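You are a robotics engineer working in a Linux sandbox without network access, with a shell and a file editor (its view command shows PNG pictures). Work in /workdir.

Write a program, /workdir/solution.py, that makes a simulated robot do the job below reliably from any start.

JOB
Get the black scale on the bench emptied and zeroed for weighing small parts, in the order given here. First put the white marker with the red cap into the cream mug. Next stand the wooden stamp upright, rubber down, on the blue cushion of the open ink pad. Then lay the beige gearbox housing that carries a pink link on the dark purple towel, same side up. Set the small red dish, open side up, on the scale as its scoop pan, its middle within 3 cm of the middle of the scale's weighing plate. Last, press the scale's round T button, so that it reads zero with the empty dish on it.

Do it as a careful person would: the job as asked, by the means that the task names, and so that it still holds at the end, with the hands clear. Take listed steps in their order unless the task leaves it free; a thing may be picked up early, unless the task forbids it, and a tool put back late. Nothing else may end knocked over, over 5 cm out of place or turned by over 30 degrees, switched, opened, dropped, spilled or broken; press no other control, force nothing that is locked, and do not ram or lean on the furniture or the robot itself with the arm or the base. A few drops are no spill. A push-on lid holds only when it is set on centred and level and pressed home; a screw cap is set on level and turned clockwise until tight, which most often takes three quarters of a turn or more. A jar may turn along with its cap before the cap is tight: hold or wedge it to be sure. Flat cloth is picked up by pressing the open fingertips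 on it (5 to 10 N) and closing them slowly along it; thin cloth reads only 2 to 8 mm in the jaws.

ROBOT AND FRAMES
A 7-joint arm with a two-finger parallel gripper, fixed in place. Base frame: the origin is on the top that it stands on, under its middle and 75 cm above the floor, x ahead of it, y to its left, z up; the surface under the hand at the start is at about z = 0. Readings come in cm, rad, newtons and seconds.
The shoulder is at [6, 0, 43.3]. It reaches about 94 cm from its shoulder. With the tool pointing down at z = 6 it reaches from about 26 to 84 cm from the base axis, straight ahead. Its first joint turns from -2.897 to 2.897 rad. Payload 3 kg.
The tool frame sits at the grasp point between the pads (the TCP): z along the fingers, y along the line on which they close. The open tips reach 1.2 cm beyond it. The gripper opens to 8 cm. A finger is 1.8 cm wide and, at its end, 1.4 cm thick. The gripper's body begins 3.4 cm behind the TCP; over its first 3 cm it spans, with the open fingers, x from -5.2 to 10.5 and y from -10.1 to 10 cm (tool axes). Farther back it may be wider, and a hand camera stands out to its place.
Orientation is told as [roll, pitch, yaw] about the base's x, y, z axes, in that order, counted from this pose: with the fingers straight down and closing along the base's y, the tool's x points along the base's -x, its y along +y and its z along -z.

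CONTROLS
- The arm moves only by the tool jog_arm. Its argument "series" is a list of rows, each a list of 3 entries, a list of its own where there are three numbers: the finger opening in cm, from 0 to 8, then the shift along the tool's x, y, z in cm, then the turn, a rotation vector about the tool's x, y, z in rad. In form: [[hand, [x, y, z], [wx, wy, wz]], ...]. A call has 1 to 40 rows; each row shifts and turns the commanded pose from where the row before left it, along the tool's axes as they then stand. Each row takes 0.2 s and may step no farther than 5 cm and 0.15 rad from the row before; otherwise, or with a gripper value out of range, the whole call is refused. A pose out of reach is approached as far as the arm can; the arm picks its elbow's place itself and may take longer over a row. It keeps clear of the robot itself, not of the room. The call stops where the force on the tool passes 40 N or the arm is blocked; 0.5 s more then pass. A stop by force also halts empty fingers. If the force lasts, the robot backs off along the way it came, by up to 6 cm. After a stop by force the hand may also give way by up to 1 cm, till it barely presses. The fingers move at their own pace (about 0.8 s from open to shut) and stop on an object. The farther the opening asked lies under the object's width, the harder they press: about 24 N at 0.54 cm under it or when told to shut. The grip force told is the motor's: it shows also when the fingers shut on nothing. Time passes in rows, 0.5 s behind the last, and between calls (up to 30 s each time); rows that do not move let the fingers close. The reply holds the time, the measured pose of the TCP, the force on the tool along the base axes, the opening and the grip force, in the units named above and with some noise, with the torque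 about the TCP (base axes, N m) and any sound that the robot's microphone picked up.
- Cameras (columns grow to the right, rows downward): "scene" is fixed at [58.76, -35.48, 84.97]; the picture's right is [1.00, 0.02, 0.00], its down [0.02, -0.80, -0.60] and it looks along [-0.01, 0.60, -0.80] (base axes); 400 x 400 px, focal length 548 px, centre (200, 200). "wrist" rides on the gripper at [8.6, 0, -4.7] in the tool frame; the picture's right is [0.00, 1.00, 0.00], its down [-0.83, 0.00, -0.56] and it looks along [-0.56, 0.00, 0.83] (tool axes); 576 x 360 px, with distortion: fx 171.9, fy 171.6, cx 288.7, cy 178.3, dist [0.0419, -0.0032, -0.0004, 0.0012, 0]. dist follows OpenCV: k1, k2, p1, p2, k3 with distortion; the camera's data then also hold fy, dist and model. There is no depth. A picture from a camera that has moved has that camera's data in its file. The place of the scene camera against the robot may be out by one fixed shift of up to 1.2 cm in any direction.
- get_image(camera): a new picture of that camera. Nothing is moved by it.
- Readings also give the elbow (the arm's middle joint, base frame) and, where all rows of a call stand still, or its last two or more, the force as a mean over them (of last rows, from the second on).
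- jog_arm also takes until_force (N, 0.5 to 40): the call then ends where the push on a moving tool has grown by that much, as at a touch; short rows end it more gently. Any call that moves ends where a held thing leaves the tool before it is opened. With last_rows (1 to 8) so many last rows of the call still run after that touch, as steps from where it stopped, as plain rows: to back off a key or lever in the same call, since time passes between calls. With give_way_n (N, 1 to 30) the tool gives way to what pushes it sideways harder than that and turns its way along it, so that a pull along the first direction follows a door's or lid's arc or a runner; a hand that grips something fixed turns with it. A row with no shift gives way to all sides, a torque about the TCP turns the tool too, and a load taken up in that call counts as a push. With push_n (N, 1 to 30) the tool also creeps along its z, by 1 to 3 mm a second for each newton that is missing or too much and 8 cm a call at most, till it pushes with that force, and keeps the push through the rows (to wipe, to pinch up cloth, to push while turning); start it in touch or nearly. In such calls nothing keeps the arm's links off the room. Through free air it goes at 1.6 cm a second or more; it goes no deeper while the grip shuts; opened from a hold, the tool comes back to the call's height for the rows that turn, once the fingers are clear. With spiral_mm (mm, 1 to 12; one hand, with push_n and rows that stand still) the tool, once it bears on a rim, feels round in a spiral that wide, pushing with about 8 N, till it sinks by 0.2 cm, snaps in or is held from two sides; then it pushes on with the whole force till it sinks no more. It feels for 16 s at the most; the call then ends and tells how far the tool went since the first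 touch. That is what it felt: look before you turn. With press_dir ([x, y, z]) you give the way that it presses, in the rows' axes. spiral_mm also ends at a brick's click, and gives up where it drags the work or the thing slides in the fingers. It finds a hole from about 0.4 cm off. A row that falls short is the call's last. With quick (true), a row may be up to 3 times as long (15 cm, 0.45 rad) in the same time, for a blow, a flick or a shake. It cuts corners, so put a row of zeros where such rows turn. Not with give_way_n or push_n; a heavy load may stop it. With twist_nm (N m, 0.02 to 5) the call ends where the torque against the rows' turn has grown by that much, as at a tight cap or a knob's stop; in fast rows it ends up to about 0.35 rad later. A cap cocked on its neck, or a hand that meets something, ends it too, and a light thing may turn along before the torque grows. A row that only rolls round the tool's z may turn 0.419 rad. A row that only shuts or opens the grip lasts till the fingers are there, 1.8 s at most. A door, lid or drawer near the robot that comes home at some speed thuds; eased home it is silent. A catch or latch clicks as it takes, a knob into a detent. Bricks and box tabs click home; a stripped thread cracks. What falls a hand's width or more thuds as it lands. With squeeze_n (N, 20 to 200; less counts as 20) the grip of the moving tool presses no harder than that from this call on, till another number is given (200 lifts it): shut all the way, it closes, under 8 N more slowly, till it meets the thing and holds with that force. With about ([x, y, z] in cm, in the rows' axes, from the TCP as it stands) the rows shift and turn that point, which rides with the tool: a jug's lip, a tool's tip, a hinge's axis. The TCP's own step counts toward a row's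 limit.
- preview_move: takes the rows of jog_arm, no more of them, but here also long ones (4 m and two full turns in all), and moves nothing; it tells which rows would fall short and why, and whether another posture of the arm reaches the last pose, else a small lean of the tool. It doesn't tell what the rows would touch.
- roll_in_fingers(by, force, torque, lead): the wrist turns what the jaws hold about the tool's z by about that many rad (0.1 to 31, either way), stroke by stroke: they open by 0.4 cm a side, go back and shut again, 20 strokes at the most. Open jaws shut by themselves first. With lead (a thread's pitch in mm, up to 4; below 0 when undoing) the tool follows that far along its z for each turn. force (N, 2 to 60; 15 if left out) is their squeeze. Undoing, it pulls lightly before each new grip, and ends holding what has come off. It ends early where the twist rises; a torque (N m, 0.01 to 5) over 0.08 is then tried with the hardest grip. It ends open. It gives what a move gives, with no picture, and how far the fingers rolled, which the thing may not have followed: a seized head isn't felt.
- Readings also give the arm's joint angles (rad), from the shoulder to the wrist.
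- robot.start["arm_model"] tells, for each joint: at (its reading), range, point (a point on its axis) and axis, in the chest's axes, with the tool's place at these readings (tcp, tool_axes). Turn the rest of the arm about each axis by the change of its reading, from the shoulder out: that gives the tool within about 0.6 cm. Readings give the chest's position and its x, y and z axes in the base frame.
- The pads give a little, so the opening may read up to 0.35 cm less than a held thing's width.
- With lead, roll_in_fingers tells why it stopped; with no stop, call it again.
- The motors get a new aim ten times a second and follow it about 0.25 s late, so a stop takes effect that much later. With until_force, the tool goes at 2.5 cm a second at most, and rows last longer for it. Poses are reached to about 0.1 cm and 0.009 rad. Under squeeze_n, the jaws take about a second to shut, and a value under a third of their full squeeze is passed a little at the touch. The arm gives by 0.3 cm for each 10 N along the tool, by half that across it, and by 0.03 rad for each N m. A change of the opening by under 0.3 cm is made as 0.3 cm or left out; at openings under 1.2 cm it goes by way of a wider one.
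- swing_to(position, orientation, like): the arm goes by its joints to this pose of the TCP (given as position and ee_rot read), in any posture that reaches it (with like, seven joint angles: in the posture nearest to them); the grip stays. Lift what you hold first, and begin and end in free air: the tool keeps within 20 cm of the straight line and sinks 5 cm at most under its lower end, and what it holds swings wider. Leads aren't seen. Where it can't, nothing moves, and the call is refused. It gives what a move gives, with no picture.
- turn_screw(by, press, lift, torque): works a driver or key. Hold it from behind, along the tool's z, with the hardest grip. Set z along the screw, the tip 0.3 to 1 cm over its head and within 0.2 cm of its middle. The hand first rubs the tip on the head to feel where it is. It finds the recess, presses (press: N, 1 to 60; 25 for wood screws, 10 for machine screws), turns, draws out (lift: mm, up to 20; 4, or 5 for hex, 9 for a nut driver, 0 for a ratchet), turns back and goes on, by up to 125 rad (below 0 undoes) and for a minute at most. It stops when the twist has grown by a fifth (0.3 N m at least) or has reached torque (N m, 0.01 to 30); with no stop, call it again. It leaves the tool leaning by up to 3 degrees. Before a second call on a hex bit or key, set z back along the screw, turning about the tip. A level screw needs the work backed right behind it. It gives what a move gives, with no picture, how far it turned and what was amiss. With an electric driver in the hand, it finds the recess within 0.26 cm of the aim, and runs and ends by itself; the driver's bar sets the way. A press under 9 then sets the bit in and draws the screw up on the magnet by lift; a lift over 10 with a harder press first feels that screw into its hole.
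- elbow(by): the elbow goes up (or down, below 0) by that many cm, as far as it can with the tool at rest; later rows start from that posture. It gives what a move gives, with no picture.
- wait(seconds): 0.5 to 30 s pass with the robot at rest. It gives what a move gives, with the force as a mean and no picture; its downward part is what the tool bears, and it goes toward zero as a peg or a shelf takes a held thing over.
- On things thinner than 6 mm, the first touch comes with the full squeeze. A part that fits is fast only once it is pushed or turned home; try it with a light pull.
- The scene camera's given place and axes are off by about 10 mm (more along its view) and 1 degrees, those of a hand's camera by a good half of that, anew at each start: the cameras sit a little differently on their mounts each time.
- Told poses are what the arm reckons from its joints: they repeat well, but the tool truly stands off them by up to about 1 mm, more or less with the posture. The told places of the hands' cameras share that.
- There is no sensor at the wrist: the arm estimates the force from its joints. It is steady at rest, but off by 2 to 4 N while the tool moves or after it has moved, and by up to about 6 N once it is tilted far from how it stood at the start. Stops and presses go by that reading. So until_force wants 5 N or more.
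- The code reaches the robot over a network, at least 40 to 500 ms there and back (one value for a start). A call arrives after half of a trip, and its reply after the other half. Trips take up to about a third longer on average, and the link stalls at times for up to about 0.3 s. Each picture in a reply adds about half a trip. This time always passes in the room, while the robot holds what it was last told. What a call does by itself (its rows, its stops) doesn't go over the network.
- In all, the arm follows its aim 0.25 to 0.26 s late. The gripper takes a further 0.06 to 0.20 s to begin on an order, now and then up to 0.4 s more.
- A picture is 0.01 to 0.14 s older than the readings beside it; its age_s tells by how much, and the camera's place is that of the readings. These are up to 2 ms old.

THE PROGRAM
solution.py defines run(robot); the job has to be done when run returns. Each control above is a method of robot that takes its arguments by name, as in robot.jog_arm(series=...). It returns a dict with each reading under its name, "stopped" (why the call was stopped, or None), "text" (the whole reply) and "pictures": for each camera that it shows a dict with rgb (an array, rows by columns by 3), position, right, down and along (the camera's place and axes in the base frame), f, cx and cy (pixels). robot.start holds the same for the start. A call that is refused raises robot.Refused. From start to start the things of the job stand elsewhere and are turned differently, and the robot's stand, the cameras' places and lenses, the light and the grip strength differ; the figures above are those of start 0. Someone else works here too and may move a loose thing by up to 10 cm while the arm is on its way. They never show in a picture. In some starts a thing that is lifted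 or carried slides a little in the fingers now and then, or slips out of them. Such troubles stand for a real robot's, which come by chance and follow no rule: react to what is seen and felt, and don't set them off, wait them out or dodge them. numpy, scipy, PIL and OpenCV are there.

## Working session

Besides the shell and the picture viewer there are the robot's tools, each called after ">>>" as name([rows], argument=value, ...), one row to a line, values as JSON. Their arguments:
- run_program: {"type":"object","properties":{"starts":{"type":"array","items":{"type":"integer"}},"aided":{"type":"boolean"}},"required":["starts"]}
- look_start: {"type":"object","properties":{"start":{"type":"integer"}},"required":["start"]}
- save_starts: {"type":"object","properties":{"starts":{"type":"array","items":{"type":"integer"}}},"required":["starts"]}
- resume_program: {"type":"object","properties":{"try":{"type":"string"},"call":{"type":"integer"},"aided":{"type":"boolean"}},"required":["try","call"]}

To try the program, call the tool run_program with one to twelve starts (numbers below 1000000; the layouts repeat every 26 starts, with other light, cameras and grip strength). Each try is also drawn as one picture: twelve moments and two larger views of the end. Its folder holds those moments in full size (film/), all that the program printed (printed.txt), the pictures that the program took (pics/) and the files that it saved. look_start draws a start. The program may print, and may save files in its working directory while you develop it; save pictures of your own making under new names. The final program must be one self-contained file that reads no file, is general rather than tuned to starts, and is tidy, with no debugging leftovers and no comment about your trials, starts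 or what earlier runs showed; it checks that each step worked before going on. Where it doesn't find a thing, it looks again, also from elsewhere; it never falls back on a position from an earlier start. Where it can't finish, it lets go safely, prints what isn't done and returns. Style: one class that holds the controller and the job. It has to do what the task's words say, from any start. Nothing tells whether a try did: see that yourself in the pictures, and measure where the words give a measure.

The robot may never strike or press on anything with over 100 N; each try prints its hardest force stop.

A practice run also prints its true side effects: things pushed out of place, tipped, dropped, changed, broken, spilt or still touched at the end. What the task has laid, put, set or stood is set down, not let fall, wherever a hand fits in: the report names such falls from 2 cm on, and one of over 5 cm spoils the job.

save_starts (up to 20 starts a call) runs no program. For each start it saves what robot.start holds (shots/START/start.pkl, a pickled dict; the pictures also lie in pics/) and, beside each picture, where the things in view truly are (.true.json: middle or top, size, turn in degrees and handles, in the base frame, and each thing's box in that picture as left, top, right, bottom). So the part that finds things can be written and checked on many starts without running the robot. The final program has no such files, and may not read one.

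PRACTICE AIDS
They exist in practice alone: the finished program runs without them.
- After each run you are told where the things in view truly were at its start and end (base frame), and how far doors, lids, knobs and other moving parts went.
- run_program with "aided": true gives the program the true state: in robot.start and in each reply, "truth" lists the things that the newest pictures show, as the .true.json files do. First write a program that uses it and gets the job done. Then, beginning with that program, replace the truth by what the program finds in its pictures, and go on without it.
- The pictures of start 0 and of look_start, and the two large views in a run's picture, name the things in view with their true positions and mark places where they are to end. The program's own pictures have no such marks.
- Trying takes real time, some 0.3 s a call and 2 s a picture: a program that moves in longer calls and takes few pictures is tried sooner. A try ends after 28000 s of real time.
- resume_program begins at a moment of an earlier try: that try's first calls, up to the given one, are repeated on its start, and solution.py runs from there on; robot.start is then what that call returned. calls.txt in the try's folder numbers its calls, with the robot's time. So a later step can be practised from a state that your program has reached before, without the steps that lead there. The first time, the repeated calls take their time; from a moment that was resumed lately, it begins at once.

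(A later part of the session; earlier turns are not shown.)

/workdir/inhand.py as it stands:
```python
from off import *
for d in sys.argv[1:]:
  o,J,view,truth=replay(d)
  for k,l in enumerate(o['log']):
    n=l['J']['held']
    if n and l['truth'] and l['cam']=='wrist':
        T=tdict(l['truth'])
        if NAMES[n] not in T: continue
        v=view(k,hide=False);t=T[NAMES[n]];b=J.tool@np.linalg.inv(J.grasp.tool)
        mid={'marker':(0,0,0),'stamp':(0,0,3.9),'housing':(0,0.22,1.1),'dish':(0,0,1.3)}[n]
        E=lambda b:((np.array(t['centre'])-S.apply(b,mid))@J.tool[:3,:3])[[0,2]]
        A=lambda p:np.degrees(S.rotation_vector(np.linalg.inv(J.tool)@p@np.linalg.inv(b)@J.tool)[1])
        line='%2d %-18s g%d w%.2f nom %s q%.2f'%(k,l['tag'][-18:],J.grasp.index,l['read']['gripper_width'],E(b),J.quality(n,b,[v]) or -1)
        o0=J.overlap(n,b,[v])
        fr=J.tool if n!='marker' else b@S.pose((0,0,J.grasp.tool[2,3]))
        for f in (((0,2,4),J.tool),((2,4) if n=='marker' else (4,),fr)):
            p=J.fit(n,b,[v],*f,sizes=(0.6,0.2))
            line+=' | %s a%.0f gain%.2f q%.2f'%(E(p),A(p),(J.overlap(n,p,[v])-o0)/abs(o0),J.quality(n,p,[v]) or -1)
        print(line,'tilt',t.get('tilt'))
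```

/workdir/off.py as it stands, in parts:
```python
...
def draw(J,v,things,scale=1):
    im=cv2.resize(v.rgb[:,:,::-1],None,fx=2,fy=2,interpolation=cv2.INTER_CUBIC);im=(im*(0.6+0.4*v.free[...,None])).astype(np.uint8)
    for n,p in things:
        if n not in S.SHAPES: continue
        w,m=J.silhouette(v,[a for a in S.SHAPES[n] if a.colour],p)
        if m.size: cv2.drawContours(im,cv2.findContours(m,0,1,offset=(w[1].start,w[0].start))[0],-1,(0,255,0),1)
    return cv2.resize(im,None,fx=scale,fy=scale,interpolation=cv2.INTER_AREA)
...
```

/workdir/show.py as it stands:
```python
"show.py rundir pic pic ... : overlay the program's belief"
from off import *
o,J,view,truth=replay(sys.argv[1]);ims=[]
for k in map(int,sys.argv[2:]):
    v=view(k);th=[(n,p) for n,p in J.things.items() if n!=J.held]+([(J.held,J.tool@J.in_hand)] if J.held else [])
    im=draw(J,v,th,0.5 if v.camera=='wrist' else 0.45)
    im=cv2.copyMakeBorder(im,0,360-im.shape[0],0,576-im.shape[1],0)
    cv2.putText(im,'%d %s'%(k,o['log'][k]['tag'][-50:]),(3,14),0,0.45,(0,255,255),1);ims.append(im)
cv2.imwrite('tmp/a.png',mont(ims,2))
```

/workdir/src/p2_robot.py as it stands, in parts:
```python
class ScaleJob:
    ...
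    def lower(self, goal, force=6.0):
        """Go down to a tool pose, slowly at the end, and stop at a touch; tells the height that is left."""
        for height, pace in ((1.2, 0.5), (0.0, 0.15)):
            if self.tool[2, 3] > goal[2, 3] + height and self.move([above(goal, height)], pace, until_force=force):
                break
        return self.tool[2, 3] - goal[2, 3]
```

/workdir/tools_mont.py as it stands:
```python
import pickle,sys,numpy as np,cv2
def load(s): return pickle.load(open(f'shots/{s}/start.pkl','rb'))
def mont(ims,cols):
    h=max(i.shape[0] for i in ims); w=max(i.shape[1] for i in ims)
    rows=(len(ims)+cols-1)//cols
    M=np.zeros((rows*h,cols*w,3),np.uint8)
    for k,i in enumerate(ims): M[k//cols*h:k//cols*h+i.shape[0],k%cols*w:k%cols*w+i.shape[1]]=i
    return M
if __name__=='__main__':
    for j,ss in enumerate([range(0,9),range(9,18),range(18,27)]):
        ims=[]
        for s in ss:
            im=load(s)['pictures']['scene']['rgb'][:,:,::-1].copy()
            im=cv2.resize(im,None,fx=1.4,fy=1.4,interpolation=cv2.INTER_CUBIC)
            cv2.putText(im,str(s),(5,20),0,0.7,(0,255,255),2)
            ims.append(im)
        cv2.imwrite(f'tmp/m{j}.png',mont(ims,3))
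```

```bash
cd /workdir; grep -v "others_moved\|^still_there\|^recognise" runs/008_start2/trace.txt | awk '/^pick marker/{f=1} f' | cut -c1-150 | sed 's/until_force/uf/; s/jog //' | grep -v "^lower\|^check_load\|^best_grasp"
```

```text
pick marker
 <- best_grasp (59, 3.4)
   #32 t74 n16  [74.3, 18.0, 15.43] F [0.4, 0.7, -0.5] w 3.39 g 0.0 j3 -0.23  
   pic 15 wrist #33
 <- still_there marker True [74.15, 22.58, 2.73]
   #34 t77 n8  [74.25, 18.07, 6.75] F [-0.6, 0.1, -1.5] w 3.39 g 0.0 j3 -0.17  
   pic 16 wrist #35
 <- still_there marker True [74.17, 22.6, 2.73]
   #36 t80 n5  [74.31, 18.02, 6.76] F [-0.9, 0.7, -1.3] w 3.39 g 0.1 j3 -0.18  
   #37 t82 n8 {'uf': 6.0} [74.25, 17.98, 4.7] F [0.0, -0.1, -1.0] w 3.39 g 0.2 j3 -0.17  
   #38 t85 n12 {'uf': 6.0} [74.22, 17.98, 3.5] F [1.4, -0.5, -1.7] w 3.39 g 0.0 j3 -0.16  
 <- lower 0.023186912383102776
   #39 t87 n3  [74.23, 17.99, 3.51] F [1.3, -0.3, -1.6] w 1.92 g 24.3 j3 -0.16  
   #40 t89 n7  [74.26, 17.92, 5.97] F [1.6, 0.4, -3.7] w 1.92 g 23.6 j3 -0.19  
   pic 17 wrist #41
 <- check_load False
put marker
   #42 t92 n6  [74.22, 17.93, 12.83] F [-0.1, 0.7, -1.9] w 1.92 g 24.1 j3 -0.21  
   #43 t100 n34  [50.56, 4.66, 22.16] F [1.3, 1.4, -0.4] w 1.95 g 24.2 j3 0.91  
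   pic 18 wrist #44
 <- check_load False
 <- still_there mug True [49.95, 3.54, 0.0]
set_down 1.5
   #45 t102 n5  [50.48, 4.74, 22.21] F [-0.4, 0.9, -0.7] w 1.95 g 24.0 j3 0.91  
   #46 t107 n21 {'uf': 6.0} [50.5, 4.79, 13.19] F [1.8, 0.2, -1.0] w 1.95 g 24.5 j3 0.84  
   #47 t110 n11 {'uf': 6.0} [50.53, 4.72, 12.09] F [-0.6, 0.9, -1.9] w 1.95 g 23.5 j3 0.83  
 <- lower 0.026232490434438205
let_go
   #48 t112 n3  [50.53, 4.73, 12.09] F [-0.6, 0.9, -1.5] w 3.45 g 0.2 j3 0.83  
   #49 t114 n8  [50.53, 4.74, 16.1] F [-0.1, 0.1, -0.6] w 3.45 g 0.0 j3 0.87  
   #50 t116 n5  [50.53, 4.7, 17.35] F [-0.8, 0.8, -1.6] w 3.45 g 0.1 j3 0.88  
in_place marker
   #51 t118 n8  [50.48, 4.64, 21.87] F [0.4, -0.3, 0.7] w 3.45 g 0.0 j3 0.32  
   pic 19 wrist #52
   #53 t123 n14  [49.04, 4.01, 27.5] F [1.2, 0.4, -1.5] w 3.45 g 0.0 j3 0.30  
   pic 20 wrist #54
 <- in_place True
pick stamp
 <- best_grasp (177, 5.5)
   #55 t133 n27  [69.31, 25.58, 15.4] F [0.9, -0.5, -1.0] w 5.55 g 0.0 j3 0.25  
   pic 21 wrist #56
 <- still_there stamp True [69.41, 25.56, 1.8]
   #57 t135 n5  [69.31, 25.52, 12.62] F [0.8, 1.7, -1.1] w 5.55 g 0.0 j3 0.25  
   pic 22 wrist #58
 <- still_there stamp True [69.36, 25.58, 1.8]
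   #59 t138 n5  [69.25, 25.61, 12.65] F [0.9, -0.6, -0.6] w 5.55 g 0.1 j3 0.25  
   #60 t140 n11 {'uf': 6.0} [69.26, 25.57, 9.17] F [0.4, 1.6, -1.4] w 5.55 g 0.1 j3 0.22  
   #61 t144 n12 {'uf': 6.0} [69.23, 25.62, 7.98] F [1.0, 1.0, 0.2] w 5.55 g 0.1 j3 0.21  
 <- lower 0.03000000000000025
   #62 t145 n3  [69.23, 25.61, 7.98] F [0.9, 0.7, 0.3] w 2.97 g 23.6 j3 0.21  
   #63 t148 n7  [69.2, 25.63, 10.48] F [0.9, 0.5, -1.5] w 2.97 g 23.5 j3 0.22  
   pic 23 wrist #64
 <- check_load False
put stamp
   #65 t150 n5  [69.2, 25.62, 13.12] F [0.6, 0.4, -0.7] w 2.97 g 24.8 j3 0.24  
   #66 t154 n16  [92.16, 3.07, 13.13] F [-0.3, 0.6, -1.3] w 2.97 g 24.2 j3 0.45  
   pic 24 wrist #67
 <- check_load False
 <- still_there pad True [92.28, 3.11, 0.0]
set_down 1.5
   #68 t157 n6  [92.21, 3.18, 9.27] F [0.0, 1.2, -0.3] w 2.97 g 24.4 j3 0.45  
   #69 t158 n5 {'uf': 6.0} [92.15, 3.16, 8.45] F [-0.2, 1.1, -1.8] w 2.97 g 24.1 j3 0.46  
   #70 t162 n12 {'uf': 6.0} [92.23, 3.14, 7.57] F [0.9, 0.3, 1.8] w 2.97 g 23.9 j3 0.46  
 <- lower 0.3199999999999994
let_go
   #71 t163 n3  [92.2, 3.14, 7.36] F [1.5, -0.5, -0.3] w 5.49 g 0.1 j3 0.46  
   #72 t166 n8  [92.17, 3.16, 11.3] F [0.4, 1.1, -1.2] w 5.49 g 0.1 j3 0.43  
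   #73 t167 n5  [92.12, 3.12, 15.55] F [0.4, -0.5, -1.1] w 5.49 g 0.0 j3 0.48  
in_place stamp
locate stamp
   #74 t170 n7  [89.59, 2.8, 19.28] F [0.7, 0.7, -1.9] w 5.49 g 0.0 j3 0.71  
   #75 t171 n5  [89.53, 2.85, 25.56] F [1.3, 0.1, 1.3] w 5.49 g 0.1 j3 0.73  
   #76 swi t174 n0  [89.52, 2.86, 25.6] F [-0.4, 0.6, -1.1] w 5.49 g 0.0 j3 0.02  
   #77 t175 n5  [89.57, 2.81, 19.27] F [0.3, 0.9, -1.5] w 5.49 g 0.0 j3 0.03  
   pic 25 wrist #78
   #79 t180 n14  [88.32, 1.93, 21.62] F [0.1, 0.7, 0.4] w 5.49 g 0.0 j3 -0.15  
   pic 26 wrist #80
 <- recognise stamp True [92.41, 3.14, 1.4]
 <- locate stamp None [92.41, 3.14, 1.4]
 <- in_place True
locate towel
   pic 27 scene #81
   #82 t187 n24  [17.57, 49.89, 19.44] F [0.5, 0.3, -1.1] w 5.49 g 0.0 j3 0.22  
   pic 28 wrist #83
   #84 t192 n15  [20.45, 47.59, 19.63] F [-0.4, 1.6, -1.7] w 5.49 g 0.1 j3 -0.06  
   pic 29 wrist #85
 <- recognise towel True [20.58, 48.63, 0.0]
 <- locate towel None [20.58, 48.63, 0.0]
pick housing
 <- best_grasp (1, 8.0)
   #86 t197 n14  [61.81, 27.7, 15.35] F [0.7, 0.9, -0.7] w 7.98 g 0.2 j3 -0.08  
   pic 30 wrist #87
 <- still_there housing True [61.9, 26.79, 1.8]
   #88 t200 n8  [61.9, 27.79, 6.69] F [0.0, 0.4, -1.1] w 7.98 g 0.1 j3 -0.06  
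   pic 31 wrist #89
 <- still_there housing True [61.85, 26.78, 1.8]
   #90 t202 n5  [61.86, 27.81, 6.6] F [1.5, 1.8, -0.1] w 7.98 g 0.0 j3 -0.07  
   #91 t204 n7 {'uf': 6.0} [61.81, 27.79, 4.68] F [1.0, -0.8, 0.3] w 7.98 g 0.0 j3 -0.06  
   #92 t207 n12 {'uf': 6.0} [61.86, 27.83, 3.44] F [1.3, 1.3, -0.9] w 7.98 g 0.0 j3 -0.05  
 <- lower -0.010000000000000231
   #93 t209 n3  [61.78, 27.79, 3.46] F [0.8, 0.9, 0.7] w 5.16 g 24.0 j3 -0.05  
   #94 t211 n7  [61.83, 27.81, 5.95] F [1.1, 0.7, -2.0] w 5.16 g 24.2 j3 -0.05  
   pic 32 wrist #95
 <- check_load False
put housing
   #96 t214 n5  [61.8, 27.81, 8.62] F [1.9, -0.1, 1.0] w 5.16 g 23.9 j3 -0.07  
   #97 t220 n24  [17.13, 49.55, 8.56] F [-0.1, 1.4, 0.7] w 5.16 g 24.2 j3 0.00  
   pic 33 wrist #98
 <- check_load False
 <- still_there towel True [20.58, 48.63, 0.0]
set_down 2.8
   #99 t222 n7  [17.11, 49.56, 3.55] F [0.3, 0.3, -0.2] w 5.16 g 23.6 j3 0.01  
   #100 t224 n5  [17.05, 49.49, 3.67] F [1.1, -0.6, -0.6] w 5.16 g 24.2 j3 0.02  
   #101 t226 n5 {'uf': 6.0} [17.06, 49.48, 3.07] F [0.9, 1.3, -1.1] w 5.16 g 24.2 j3 0.00  
   #102 t229 n12 {'uf': 6.0} [17.07, 49.54, 1.96] F [0.1, 1.0, 2.9] w 5.16 g 23.7 j3 0.01  
 <- lower 0.1100000000000001
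let_go
   #103 t231 n3  [17.05, 49.52, 1.83] F [-0.1, -0.3, -0.2] w 7.95 g 0.1 j3 0.01  
   #104 t233 n8  [17.08, 49.49, 5.8] F [1.1, 0.7, -0.8] w 7.95 g 0.1 j3 0.02  
   #105 t235 n7  [17.07, 49.48, 15.25] F [1.5, 0.3, -0.2] w 7.95 g 0.0 j3 0.02  
in_place housing
locate housing
   #106 t237 n5  [17.03, 49.49, 16.6] F [0.2, 0.3, -0.6] w 7.95 g 0.2 j3 0.02  
   #107 t239 n5  [18.16, 47.75, 19.46] F [1.6, -0.1, -1.5] w 7.95 g 0.1 j3 0.03  
   pic 34 wrist #108
   #109 t243 n14  [18.43, 49.01, 21.01] F [0.2, -0.4, -1.6] w 7.95 g 0.0 j3 0.27  
   pic 35 wrist #110
 <- recognise housing True [17.5, 48.62, 0.5]
 <- locate housing None [17.5, 48.62, 0.5]
 <- in_place True
pick dish
locate dish
   pic 36 scene #111
   #112 t248 n9  [26.86, 24.81, 17.65] F [1.2, 1.6, 1.3] w 7.95 g 0.0 j3 0.14  
   pic 37 wrist #113
   #114 t252 n15  [30.02, 22.65, 19.45] F [1.3, 2.1, -0.4] w 7.95 g 0.0 j3 0.05  
   pic 38 wrist #115
 <- recognise dish True [24.83, 18.4, 0.0]
 <- locate dish None [24.83, 18.4, 0.0]
 <- best_grasp (9, 2.8)
   #116 t257 n14  [25.14, 23.24, 15.55] F [0.8, 0.5, -0.6] w 2.76 g 0.0 j3 0.14  
   pic 39 wrist #117
 <- still_there dish True [24.78, 18.42, 0.0]
   #118 t260 n9  [25.11, 23.26, 5.32] F [0.2, 1.9, 0.6] w 2.76 g 0.0 j3 -0.25  
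   pic 40 wrist #119
 <- still_there dish True [24.73, 18.44, 0.0]
   #120 t262 n5  [25.11, 23.26, 5.33] F [0.1, 2.1, 0.6] w 2.76 g 0.0 j3 -0.25  
   #121 t264 n8 {'uf': 6.0} [25.1, 23.25, 3.3] F [0.9, 0.8, 0.0] w 2.76 g 0.1 j3 -0.26  
   #122 t268 n12 {'uf': 6.0} [25.14, 23.26, 2.01] F [2.0, 1.1, -0.5] w 2.76 g 0.1 j3 -0.27  
 <- lower -0.040000000000000036
   #123 t269 n3  [25.13, 23.25, 2.02] F [1.7, 0.6, 0.1] w 0.24 g 23.7 j3 -0.27  
   #124 t272 n7  [25.1, 23.3, 4.51] F [0.7, 0.2, -1.0] w 0.24 g 24.3 j3 -0.26  
   pic 41 wrist #125
 <- check_load False
put dish
   #126 t274 n5  [25.08, 23.28, 9.09] F [0.9, 0.2, 0.4] w 0.24 g 23.8 j3 -0.19  
   #127 t279 n21  [66.8, 27.22, 9.06] F [0.5, 0.6, 1.1] w 0.24 g 23.6 j3 0.15  
   pic 42 wrist #128
 <- check_load False
 <- still_there scale True [66.85, 24.2, 0.0]
set_down 1.5
   #129 t281 n6  [66.83, 27.23, 5.4] F [0.8, -0.1, -0.4] w 0.24 g 23.8 j3 0.14  
   #130 t283 n5 {'uf': 6.0} [66.79, 27.23, 4.69] F [1.7, 0.6, 0.6] w 0.24 g 24.2 j3 0.13  
   #131 t286 n11 {'uf': 6.0} [66.99, 27.21, 3.76] F [1.2, 1.4, 3.6] w 0.24 g 24.3 j3 0.11  
 <- lower 0.20999999999999996
let_go
   #132 t288 n3  [66.99, 27.18, 3.77] F [1.6, 1.2, -0.4] w 3.45 g 0.0 j3 0.11  
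   #133 t291 n8  [66.89, 27.2, 7.64] F [1.7, 0.9, -1.8] w 3.45 g 0.1 j3 0.13  
   #134 t293 n6  [66.95, 27.21, 15.5] F [1.0, -1.1, -0.4] w 3.45 g 0.2 j3 0.17  
in_place dish
locate dish
   #135 t294 n5  [68.03, 22.25, 19.46] F [0.8, 0.8, -1.3] w 3.45 g 0.0 j3 0.23  
   pic 43 wrist #136
   #137 t299 n14  [67.2, 21.37, 22.54] F [0.0, 0.8, -0.2] w 3.45 g 0.0 j3 -0.04  
   pic 44 wrist #138
 <- recognise dish True [67.27, 22.36, 1.8]
 <- locate dish None [67.27, 22.36, 1.8]
 <- in_place True
locate scale
   #139 t301 n5  [66.94, 23.21, 19.4] F [1.6, 1.0, 0.7] w 3.45 g 0.1 j3 -0.05  
   pic 45 wrist #140
   #141 t306 n14  [65.75, 24.04, 20.65] F [1.0, 0.1, -1.2] w 3.45 g 0.1 j3 -0.33  
   pic 46 wrist #142
 <- recognise scale False [66.85, 24.2, 0.0]
   #143 t310 n14  [66.89, 23.14, 20.62] F [0.5, 0.0, -0.7] w 3.45 g 0.0 j3 -0.04  
   pic 47 wrist #144
 <- recognise scale False [66.85, 24.2, 0.0]
   pic 48 scene #145
   #146 t318 n26  [-10.19, 71.38, 19.59] F [0.4, -0.3, 0.5] w 3.45 g 0.1 j3 0.36  
   pic 49 wrist #147
   #148 t324 n21  [62.32, 50.01, 19.29] F [0.7, 0.7, -0.5] w 3.45 g 0.1 j3 0.09  
   #149 t329 n21  [79.69, -23.89, 19.16] F [0.9, 0.8, 0.2] w 3.45 g 0.0 j3 -0.18  
   pic 50 wrist #150
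   #151 t333 n15  [63.78, -23.22, 20.59] F [2.1, 1.1, -0.7] w 3.45 g 0.1 j3 -0.51  
   pic 51 wrist #152
 <- recognise scale False [66.85, 24.2, 0.0]
   #153 t337 n14  [63.87, -24.68, 20.58] F [0.1, -0.3, -0.2] w 3.45 g 0.1 j3 -0.22  
   pic 52 wrist #154
 <- recognise scale False [66.85, 24.2, 0.0]
   #155 t341 n11  [29.84, -25.04, 19.38] F [1.3, -0.3, 0.2] w 3.45 g 0.1 j3 -0.50  
   pic 53 wrist #156
   #157 t346 n15  [24.58, -26.87, 20.02] F [1.0, -0.7, -0.1] w 3.45 g 0.1 j3 -0.54  
   pic 54 wrist #158
 <- recognise scale False [66.85, 24.2, 0.0]
   #159 t350 n14  [23.91, -28.2, 19.85] F [0.9, 1.9, -0.3] w 3.45 g 0.1 j3 -0.57  
   pic 55 wrist #160
 <- recognise scale False [66.85, 24.2, 0.0]
   #161 t354 n12  [31.18, -67.22, 19.5] F [0.4, 0.7, -1.5] w 3.45 g 0.0 j3 -0.45  
   pic 56 wrist #162
   #163 t357 n10  [55.32, -52.23, 19.47] F [-0.1, 0.9, 0.1] w 3.45 g 0.0 j3 -0.35  
   pic 57 wrist #164
   #165 t360 n10  [71.72, -28.91, 19.55] F [1.8, -0.4, -1.2] w 3.45 g 0.0 j3 -0.23  
   pic 58 wrist #166
   #167 t365 n15  [53.08, -23.86, 20.6] F [1.1, 1.4, -0.2] w 3.45 g 0.1 j3 -0.63  
   pic 59 wrist #168
 <- recognise scale False [66.85, 24.2, 0.0]
   #169 t369 n14  [53.36, -25.22, 20.62] F [-0.2, 1.1, -0.3] w 3.45 g 0.0 j3 -0.33  
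   pic 60 wrist #170
 <- recognise scale False [66.85, 24.2, 0.0]
   #171 t373 n11  [77.86, -1.03, 19.46] F [1.1, 1.1, 0.0] w 3.45 g 0.1 j3 -0.13  
   pic 61 wrist #172
   #173 t377 n11  [66.25, 23.26, 20.64] F [0.6, 0.0, -0.8] w 3.45 g 0.1 j3 -0.34  
   pic 62 wrist #174
 <- recognise scale False [66.85, 24.2, 0.0]
   #175 t381 n14  [67.51, 22.61, 20.65] F [0.4, -0.1, 0.6] w 3.45 g 0.0 j3 -0.06  
   pic 63 wrist #176
 <- recognise scale True [66.94, 24.26, 0.0]
 <- locate scale None [66.94, 24.26, 0.0]
press_button 7.0
   #177 t384 n7  [61.4, 32.89, 15.25] F [0.7, 0.5, 0.3] w 0.0 g 16.7 j3 -0.06  
   pic 64 wrist #178
 <- still_there scale True [66.94, 24.26, 0.0]
   #179 t390 n8 {'uf': 10.0} [61.49, 32.79, 5.29] F [0.6, -0.2, -0.7] w 0.0 g 17.2 j3 -0.06  
   #180 t392 n6 {'uf': 7.0} [61.4, 32.87, 3.95] F [0.8, -1.0, -0.5] w 0.0 g 16.5 j3 -0.05  
   #181 t395 n12 {'uf': 7.0} [61.4, 32.88, 3.03] F [-1.9, -0.1, 4.5] w 0.0 g 16.6 j3 -0.05  {'heard': 'click'}
 <- lower 0.2799999999999998
   #182 t397 n6  [61.41, 32.88, 5.04] F [2.3, 0.3, -1.8] w 0.0 g 16.7 j3 -0.05  
reads_zero
   #183 t399 n6  [61.43, 32.86, 15.26] F [1.5, 0.6, -1.1] w 7.95 g 0.2 j3 -0.08  
   #184 t401 n5  [67.0, 34.03, 15.58] F [0.7, 1.5, -1.1] w 7.95 g 0.1 j3 -0.08  
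   pic 65 wrist #185
 <- reads_zero True
cpu 36
```

```bash
cd /workdir; grep -n "check_load T" runs/008_start1/trace.txt; python3 inhand.py runs/008_start1 runs/008_start2 | grep "put\|pick" | cut -c1-190; python3 show.py runs/008_start1 16 17 18 31; cp tmp/a.png tmp/b.png; python3 show.py runs/008_start2 45 46 47 65;  python3 -c "
import cv2,numpy as np
cv2.imwrite('tmp/a.png',cv2.resize(np.vstack([cv2.imread('tmp/b.png'),cv2.imread('tmp/a.png')]),None,fx=0.85,fy=0.85,interpolation=cv2.INTER_AREA))"
```

```text
178: <- check_load True
15 pick:marker        g50 w1.91 nom [0.09 0.04] q0.77 | [1.04 0.26] a8 gain0.03 q0.82 | [0.14 0.17] a2 gain0.01 q0.77 tilt 0
16 put:marker         g50 w1.91 nom [0.08 0.13] q0.62 | [ 0.59 -0.3 ] a2 gain0.08 q0.65 | [ 0.28 -0.06] a-3 gain0.06 q0.64 tilt 73
19 put:marker         g50 w1.91 nom [0.08 0.1 ] q0.49 | [ 0.43 -0.25] a-1 gain0.16 q0.51 | [ 0.13 -0.12] a-3 gain0.07 q0.49 tilt 73
22 put:marker         g50 w1.91 nom [0.11 0.06] q0.56 | [ 0.42 -0.28] a-0 gain0.76 q0.58 | [ 0.12 -0.06] a-1 gain0.30 q0.56 tilt 73
25 put:marker         g50 w1.91 nom [0.06 0.12] q0.53 | [ 0.4  -0.17] a-0 gain0.50 q0.55 | [0.04 0.03] a-1 gain0.13 q0.53 tilt 73
28 put:marker         g50 w1.91 nom [0.05 0.13] q0.48 | [ 0.44 -0.16] a0 gain0.12 q0.49 | [0.   0.06] a-1 gain0.03 q0.47 tilt 73
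31 put:marker         g50 w1.91 nom [0.06 0.12] q0.45 | [0.3 0.1] a3 gain0.05 q0.47 | [-0.02  0.19] a1 gain0.02 q0.45 tilt 73
34 put:marker         g50 w1.91 nom [0.01 0.15] q0.37 | [ 0.35 -0.23] a-1 gain0.04 q0.38 | [-0.09 -0.04] a-2 gain0.01 q0.36 tilt 73
17 pick:marker        g59 w1.92 nom [0.01 0.14] q0.79 | [ 0.13 -0.05] a2 gain0.04 q0.82 | [-0.03  0.1 ] a-0 gain0.01 q0.80 tilt 0
18 put:marker         g59 w1.95 nom [0.03 0.16] q0.47 | [ 0.11 -0.2 ] a2 gain0.23 q0.50 | [-0.23 -0.4 ] a-4 gain0.19 q0.49 tilt 73
23 pick:stamp         g177 w2.97 nom [0.12 0.13] q0.96 | [-0.11  0.26] a-3 gain0.02 q0.99 | [0.15 0.16] a-1 gain0.01 q0.98 tilt 0
24 put:stamp          g177 w2.97 nom [0.12 0.07] q0.91 | [0.2  0.01] a-3 gain0.09 q0.99 | [0.18 0.12] a-2 gain0.04 q0.95 tilt 0
32 pick:housing       g1 w5.16 nom [ 0.1 -0.1] q0.81 | [ 0.09 -0.5 ] a-5 gain0.13 q0.89 | [ 0.15 -0.18] a-5 gain0.03 q0.83 tilt 1
33 put:housing        g1 w5.16 nom [ 0.09 -0.09] q0.82 | [ 0.11 -0.48] a-4 gain0.06 q0.89 | [ 0.11 -0.11] a-1 gain0.01 q0.83 tilt 1
41 pick:dish          g9 w0.24 nom [0.28 0.03] q0.91 | [ 0.4  -0.08] a2 gain0.03 q0.93 | [0.23 0.03] a2 gain0.01 q0.92 tilt 1
42 put:dish           g9 w0.24 nom [0.39 0.01] q0.92 | [ 0.38 -0.15] a1 gain0.06 q0.95 | [0.33 0.01] a3 gain0.01 q0.92 tilt 1Traceback (most recent call last):
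  File "/workdir/show.py", line 6, in <module>
    im=draw(J,v,th,0.5 if v.camera=='wrist' else 0.45)
  File "/workdir/off.py", line 34, in draw
    w,m=J.silhouette(v,[a for a in S.SHAPES[n] if a.colour],p)
        ~~~~~~~~~~~~^^^^^^^^^^^^^^^^^^^^^^^^^^^^^^^^^^^^^^^^^^
  File "S", line 549, in silhouette
    return _nx.concatenate(arrs, 0, dtype=dtype, casting=casting)
           ~~~~~~~~~~~~~~~^^^^^^^^^^^^^^^^^^^^^^^^^^^^^^^^^^^^^^^
ValueError: need at least one array to concatenate
```

```bash
cd /workdir; sed -i "s/if n not in S.SHAPES: continue/if n not in S.SHAPES or n=='stowed marker': continue/" off.py; sed -n 170,184p runs/008_start1/trace.txt | cut -c1-160; python3 show.py runs/008_start1 16 17 31 34 && cp tmp/a.png tmp/b.png && python3 show.py runs/008_start2 45 46 47 65 &&  python3 -c "
import cv2,numpy as np
cv2.imwrite('tmp/a.png',cv2.resize(np.vstack([cv2.imread('tmp/b.png'),cv2.imread('tmp/a.png')]),None,fx=0.85,fy=0.85,interpolation=cv2.INTER_AREA))" && echo ok
```

```text
   pic 33 wrist #76
recognise mug 6
 <- recognise mug True [61.56, 4.13, 0.0]
 <- locate mug None [61.56, 4.13, 0.0]
put marker
   #77 jog t163 n21  [62.28, 5.36, 22.15] F [0.7, 1.1, -1.0] w 1.91 g 30.8 j3 0.81  
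   pic 34 wrist #78
check_load
 <- check_load True
still_there mug
 <- still_there mug False [61.56, 4.13, 0.0]
 <- put RAISED the mug is not where it was
put_back
   #79 jog t165 n32  [61.49, 6.3, 23.45] F [2.0, 2.6, -2.2] w 1.91 g 31.3 j3 1.06  {'out of reach, approached as far as the arm can': 'row 4 (row 4: joint 5, 6 
set_down 2.0
ok
```

View /workdir/tmp/a.png

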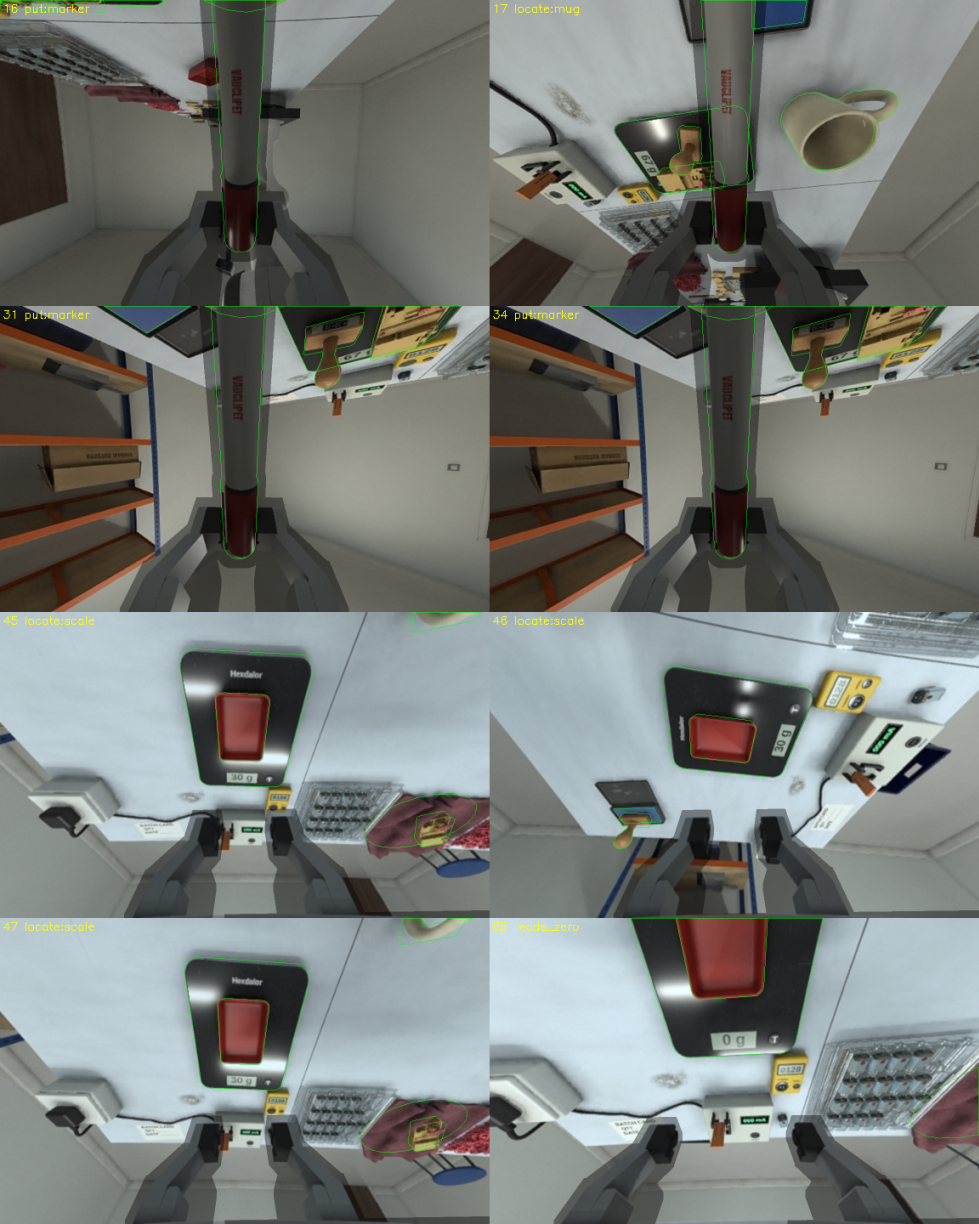

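```bash
cd /workdir; ls; cat build.sh; cat dev_tail.py; cat src/p1_head.py
```

```text
__pycache__
base.py
build.sh
col.py
collect_tail.py
dev_tail.py
inhand.py
kin.py
off.py
pics
runs
shots
show.py
solution.py
src
start0
t_plan.py
t_scene.py
t_vis.py
tab.py
tmp
tools_mont.py
vis0.py
#!/bin/bash
# ./build.sh [dev]
cd /workdir; cat src/p*.py > solution.py; [ "$1" = dev ] && cat dev_tail.py >> solution.py; python3 -m py_compile solution.py && wc -l solution.py


# ---- development harness (not part of the final program)
import pickle as _pk, time as _tm, traceback as _tb
_LOG, _TR = [], []
def _say(*a): _TR.append(' '.join(str(x) for x in a))
def _r(x, n=1): return np.round(np.asarray(x, float), n).tolist()
class _Proxy:
    def __init__(s, robot): s._r = robot; s.start = robot.start; s.Refused = robot.Refused; s.n = 0; s.last = None
    def __getattr__(s, k):
        f = getattr(s._r, k)
        def call(**kw):
            d = f(**kw); s.n += 1; s.last = d
            if 'position' in d:
                o = {a: b for a, b in kw.items() if a in ('until_force',)}
                _say('   #%d %s t%.0f n%d' % (s.n, k[:3], d['clock'], len(kw.get('series', []))), o or '', _r(d['position'], 2), 'F', _r(d['force']), 'w', d['gripper_width'], 'g', d['grasp_force'], 'j3 %.2f' % d['joint angles'][2],
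                     'STOP ' + str(d['stopped'])[:60] if d['stopped'] else '', {a: b for a, b in d.items() if not a.startswith('stopped in') and a not in ('position','ee_rot','force','moment','gripper_width','grasp_force','joint angles','elbow','clock','stopped','text','pictures','truth','chest position','chest axes','mean force',"joints allow a turn about the tool's z of")} or '')
            return d
        return call
def _wrap(name):
    f = getattr(ScaleJob, name)
    def g(self, *a, **k):
        args = [x for x in a if isinstance(x, (str, float, int))]
        _say(name, *args); self._ctx = getattr(self, '_ctx', []) + [name + ''.join(':' + str(x) for x in args[:1])]
        try: r = f(self, *a, **k)
        except Exception as e: _say(' <-', name, 'RAISED', e); raise
        finally: self._ctx = self._ctx[:-1]
        if name in ('recognise', 'still_there', 'locate') and a[0] in self.things: _say(' <-', name, a[0], r, _r(self.things[a[0]][:3, 3], 2))
        elif name == 'best_grasp': _say(' <-', name, r and (r[0].index, r[0].opening))
        elif isinstance(r, (bool, float, np.bool_)): _say(' <-', name, r)
        return r
    setattr(ScaleJob, name, g)
for _n in 'locate recognise calibrate still_there others_moved best_grasp pick put put_back set_down let_go lower check_load in_place press_button reads_zero'.split(): _wrap(_n)
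_pic = ScaleJob.picture
def _picture(self, camera='wrist'):
    v = _pic(self, camera); d = self.robot.last; p = dict(d['pictures'][camera]); p['rgb'] = cv2.imencode('.png', np.asarray(p['rgb']))[1]
    _say('   pic', len(_LOG), camera, '#%d' % self.robot.n)
    _LOG.append(dict(tag='/'.join(getattr(self, '_ctx', [])), cam=camera, pic=p, truth=d.get('truth'), read={k: x for k, x in self.state.items() if k not in ('pictures', 'truth')},
                     J=dict(things=dict(self.things), held=self.held, in_hand=self.in_hand, calibrated=self.calibrated, camera_offset=self.camera_offset, camera_mount=self.camera_mount, bench_grey=dict(self.bench_grey), grasp=self.grasp, opening=self.opening)))
    return v
ScaleJob.picture = _picture
def run(robot):
    t0 = _tm.process_time()
    try: ScaleJob(_Proxy(robot)).run()
    except Exception: print(_tb.format_exc()[-900:])
    _say('cpu %.0f' % (_tm.process_time() - t0))
    open('trace.txt', 'w').write('\n'.join(_TR) + '\n'); _pk.dump(dict(start=robot.start, log=_LOG), open('out.pkl', 'wb'))
"""Empty the bench scale, set the red dish on it and zero it.

Lengths are in cm, angles in rad, and poses are 4 x 4 matrices in the base frame.
Each thing is found by fitting the outline of its shape to its colour in the pictures.
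"""
from contextlib import suppress
from itertools import combinations, product
from types import SimpleNamespace

import cv2
import numpy as np
from scipy.optimize import least_squares, minimize
from scipy.spatial.transform import Rotation, Slerp


def pose(position=(0, 0, 0), rotation=(0, 0, 0)):
    """A pose from a position and a rotation vector or matrix."""
    result = np.eye(4)
    rotation = np.asarray(rotation, float)
    result[:3, :3] = cv2.Rodrigues(rotation)[0] if rotation.ndim == 1 else rotation
    result[:3, 3] = position
    return result


def yawed(angle):
    return pose(rotation=(0, 0, angle))


def pitched(angle):
    return pose(rotation=(0, angle, 0))


def apply(frame, points):
    """Points (rows) moved by one pose or by a stack of poses."""
    points = np.asarray(points, float)
    if frame.ndim == 2:
        return points @ frame[:3, :3].T + frame[:3, 3]
    return points @ frame[:, :3, :3].transpose(0, 2, 1) + frame[:, None, :3, 3]


def rotation_vector(frame):
    return Rotation.from_matrix(frame[..., :3, :3]).as_rotvec()


def gap(first, second):
    """The distance and the angle between two poses."""
    step = np.linalg.inv(first) @ second
    return np.linalg.norm(step[:3, 3]), np.linalg.norm(rotation_vector(step))


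def above(frame, height):
    return pose((0, 0, height)) @ frame


def ramp(value, zero, one):
    return np.clip((value - zero) / (one - zero), 0, 1)


def solid(sections, colour=None, at=(0, 0)):
    """A convex part: a stack of circles (z, radius) or rounded rectangles (z, half x, half y, radius)."""
    sections = np.array([s if len(s) == 4 else (s[0], s[1], s[1], s[1]) for s in sections], float)
    angles = (np.arange(20) + 0.5) * np.pi / 10
    ring = np.c_[np.cos(angles), np.sin(angles)]
    points = np.vstack([np.c_[at + np.sign(ring) * (hx - r, hy - r) + r * ring, np.full(20, z)]
                        for z, hx, hy, r in sections])
    low, high = sections[:, 0].min(), sections[:, 0].max()
    hx, hy, radius = sections[:, 1:].max(0)
    return SimpleNamespace(points=points, colour=colour, radius=radius,
                           middle=np.array([*at, (low + high) / 2]), half=np.array([hx, hy, (high - low) / 2]))


def block(x, y, z, colour=None):
    """A box part from its ranges along the three axes."""
    return solid([(level, np.ptp(x) / 2, np.ptp(y) / 2, 0.05) for level in z], colour, (np.mean(x), np.mean(y)))


def skin(part, spacing):
    """Points spread over the sides and the ends of a part."""
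    rings = part.points.reshape(-1, 20, 3)
    middle = np.array([*part.middle[:2], 0])
    cores = [ring * (0, 0, 1) + middle for ring in (rings[0], rings[-1])]
    rings = [cores[0], *rings, cores[1]]
    points = []
    for low, high in zip(rings, rings[1:]):
        for share in np.linspace(0, 1, int(np.linalg.norm(high - low, axis=1).max() / spacing) + 2):
            ring = low + share * (high - low)
            for a, b in zip(ring, np.roll(ring, 1, axis=0)):
                points.append(np.linspace(a, b, int(np.linalg.norm(b - a) / spacing) + 1, endpoint=False))
    points = np.vstack(points)
    points = points[np.argsort(-np.abs(points - part.middle).sum(1))]
    return points[np.unique(np.floor((points - part.middle) / (0.8 * spacing)), axis=0, return_index=True)[1]]


def distance(place, part, points):
    """How far points lie outside the bounding prism of a placed part; below zero inside it."""
    out = np.abs(apply(np.linalg.inv(place), points) - part.middle) - part.half
    corner = out[..., :2] + part.radius
    side = np.linalg.norm(np.maximum(corner, 0), axis=-1) + np.minimum(corner.max(-1), 0) - part.radius
    return np.hypot(np.maximum(side, 0), np.maximum(out[..., 2], 0)) + np.minimum(np.maximum(side, out[..., 2]), 0)


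# The tool with its fingers straight down and closing along the base's y.
DOWN = pose(rotation=np.diag([-1.0, 1.0, -1.0]))
STILL = [[0.0, 0.0, 0.0], [0.0, 0.0, 0.0]]
SHOULDER = np.array([6.0, 0.0])
CAMERA_IN_TOOL = np.array([8.58, 0.0, -4.73])
HAND = [solid([(-3.4, 2.0, 10.1, 0.8), (-5.5, 2.4, 10.4, 0.8), (-10.3, 3.0, 10.2, 1.0)]),
        block((-5.3, -2.6), (-1.6, 1.6), (-8.6, -4.6)),
        block((7.5, 11.2), (-1.7, 1.7), (-8.8, -4.6)),
        block((2.6, 7.6), (-0.7, 0.7), (-10.4, -7.2)),
        solid([(-10.3, 4.6), (-25.0, 5.2)]),
        block((-4.2, 4.2), (-9.5, -3.0), (-15.8, -11.3))]
STAND = block((-22.0, 16.5), (-15.0, 22.5), (0.0, 10.3))

SCALE_TOP, CUSHION_TOP, TOWEL_TOP, MUG_FLOOR, MUG_RIM = 1.8, 1.4, 0.5, 0.8, 9.5
KNOB_HEIGHT, MARKER_HALF = 6.15, 6.75
# Places on the scale, whose x points to the end with the display.
PLATE, DISPLAY, BUTTON = (-1.8, 0.0, SCALE_TOP), (8.6, 0.0, SCALE_TOP), (8.6, 5.5, 2.1)

# For each thing: its parts, the main one first, and its ways of resting on a level top.
SHAPES = {
    "scale": [solid([(0.5, 10.8, 8.3, 2.0), (1.3, 11.0, 8.5, 2.0), (SCALE_TOP, 11.0, 8.5, 2.0)], "black")],
    "marker": [solid([(1.75, 1.0), (6.4, 1.0), (MARKER_HALF, 0.75)], "red"),
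               solid([(-MARKER_HALF, 0.75), (-5.95, 0.88)], "red"),
               solid([(-5.95, 0.9), (1.75, 0.9)], "white")],
    "stamp": [solid([(0.35, 3.1, 1.6, 0.3), (2.0, 3.1, 1.6, 0.3)], "wood"),
              solid([(2.0, 0.8), (3.6, 0.7)], "wood"),
              solid([(3.6, 0.7), (5.6, 1.45), (6.2, 1.53), (6.8, 1.4), (7.4, 0.85), (7.8, 0.1)], "wood"),
              block((-2.9, 2.9), (-1.4, 1.4), (0.0, 0.35))],
    "housing": [solid([(0.0, 5.95, 2.58, 0.6), (2.15, 5.95, 2.58, 0.6)], "beige")],
    "dish": [solid([(0.0, 4.7, 3.2, 0.7), (2.5, 5.0, 3.5, 0.9)], "red")],
    "mug": [solid([(0.0, 3.5), (0.8, 3.8), (MUG_RIM, 3.9)], "cream"),
            block((3.7, 6.6), (-0.6, 0.6), (7.0, 8.2), "cream"),
            block((3.7, 6.6), (-0.6, 0.6), (2.2, 3.4), "cream"),
            block((6.5, 7.6), (-0.6, 0.6), (3.2, 7.4), "cream")],
    "pad": [solid([(CUSHION_TOP - 0.05, 4.8, 2.9, 0.2), (CUSHION_TOP, 4.8, 2.9, 0.2)], "blue"),
            block((-5.5, 5.5), (-3.6, 3.6), (0.0, 1.6))],
    "towel": [solid([(0.0, 11.5), (TOWEL_TOP, 11.5)], "purple")],
    "stowed marker": [solid([(MUG_RIM, 5.5), (14.0, 5.5)])],
}
RESTS = {name: [pose()] for name in SHAPES} | {
    "marker": [pose((0, 0, 0.93), (0, np.pi / 2, 0))],
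    "stamp": [pose(), pose((0, 3.5, 1.6), (np.pi / 2, 0, 0))],
}
# The mark that tells a thing's ends apart, and the thing from its like: colour, middle, half size and least share.
MARKS = {"scale": ("green", DISPLAY, (1.0, 2.8), 0.25), "housing": ("pink", (2.5, 0.0, 2.2), (2.5, 3.0), 0.03)}
TARGETS = {"marker": "mug", "stamp": "pad", "housing": "towel", "dish": "scale"}

GOOD_FIT, FAIR_FIT = 0.62, 0.4
# How high the empty hand and a carried thing pass over the bench.
HAND_FLOOR, LOAD_FLOOR = 14.0, 7.0
TRIES = 7
ZOOM = 2
```

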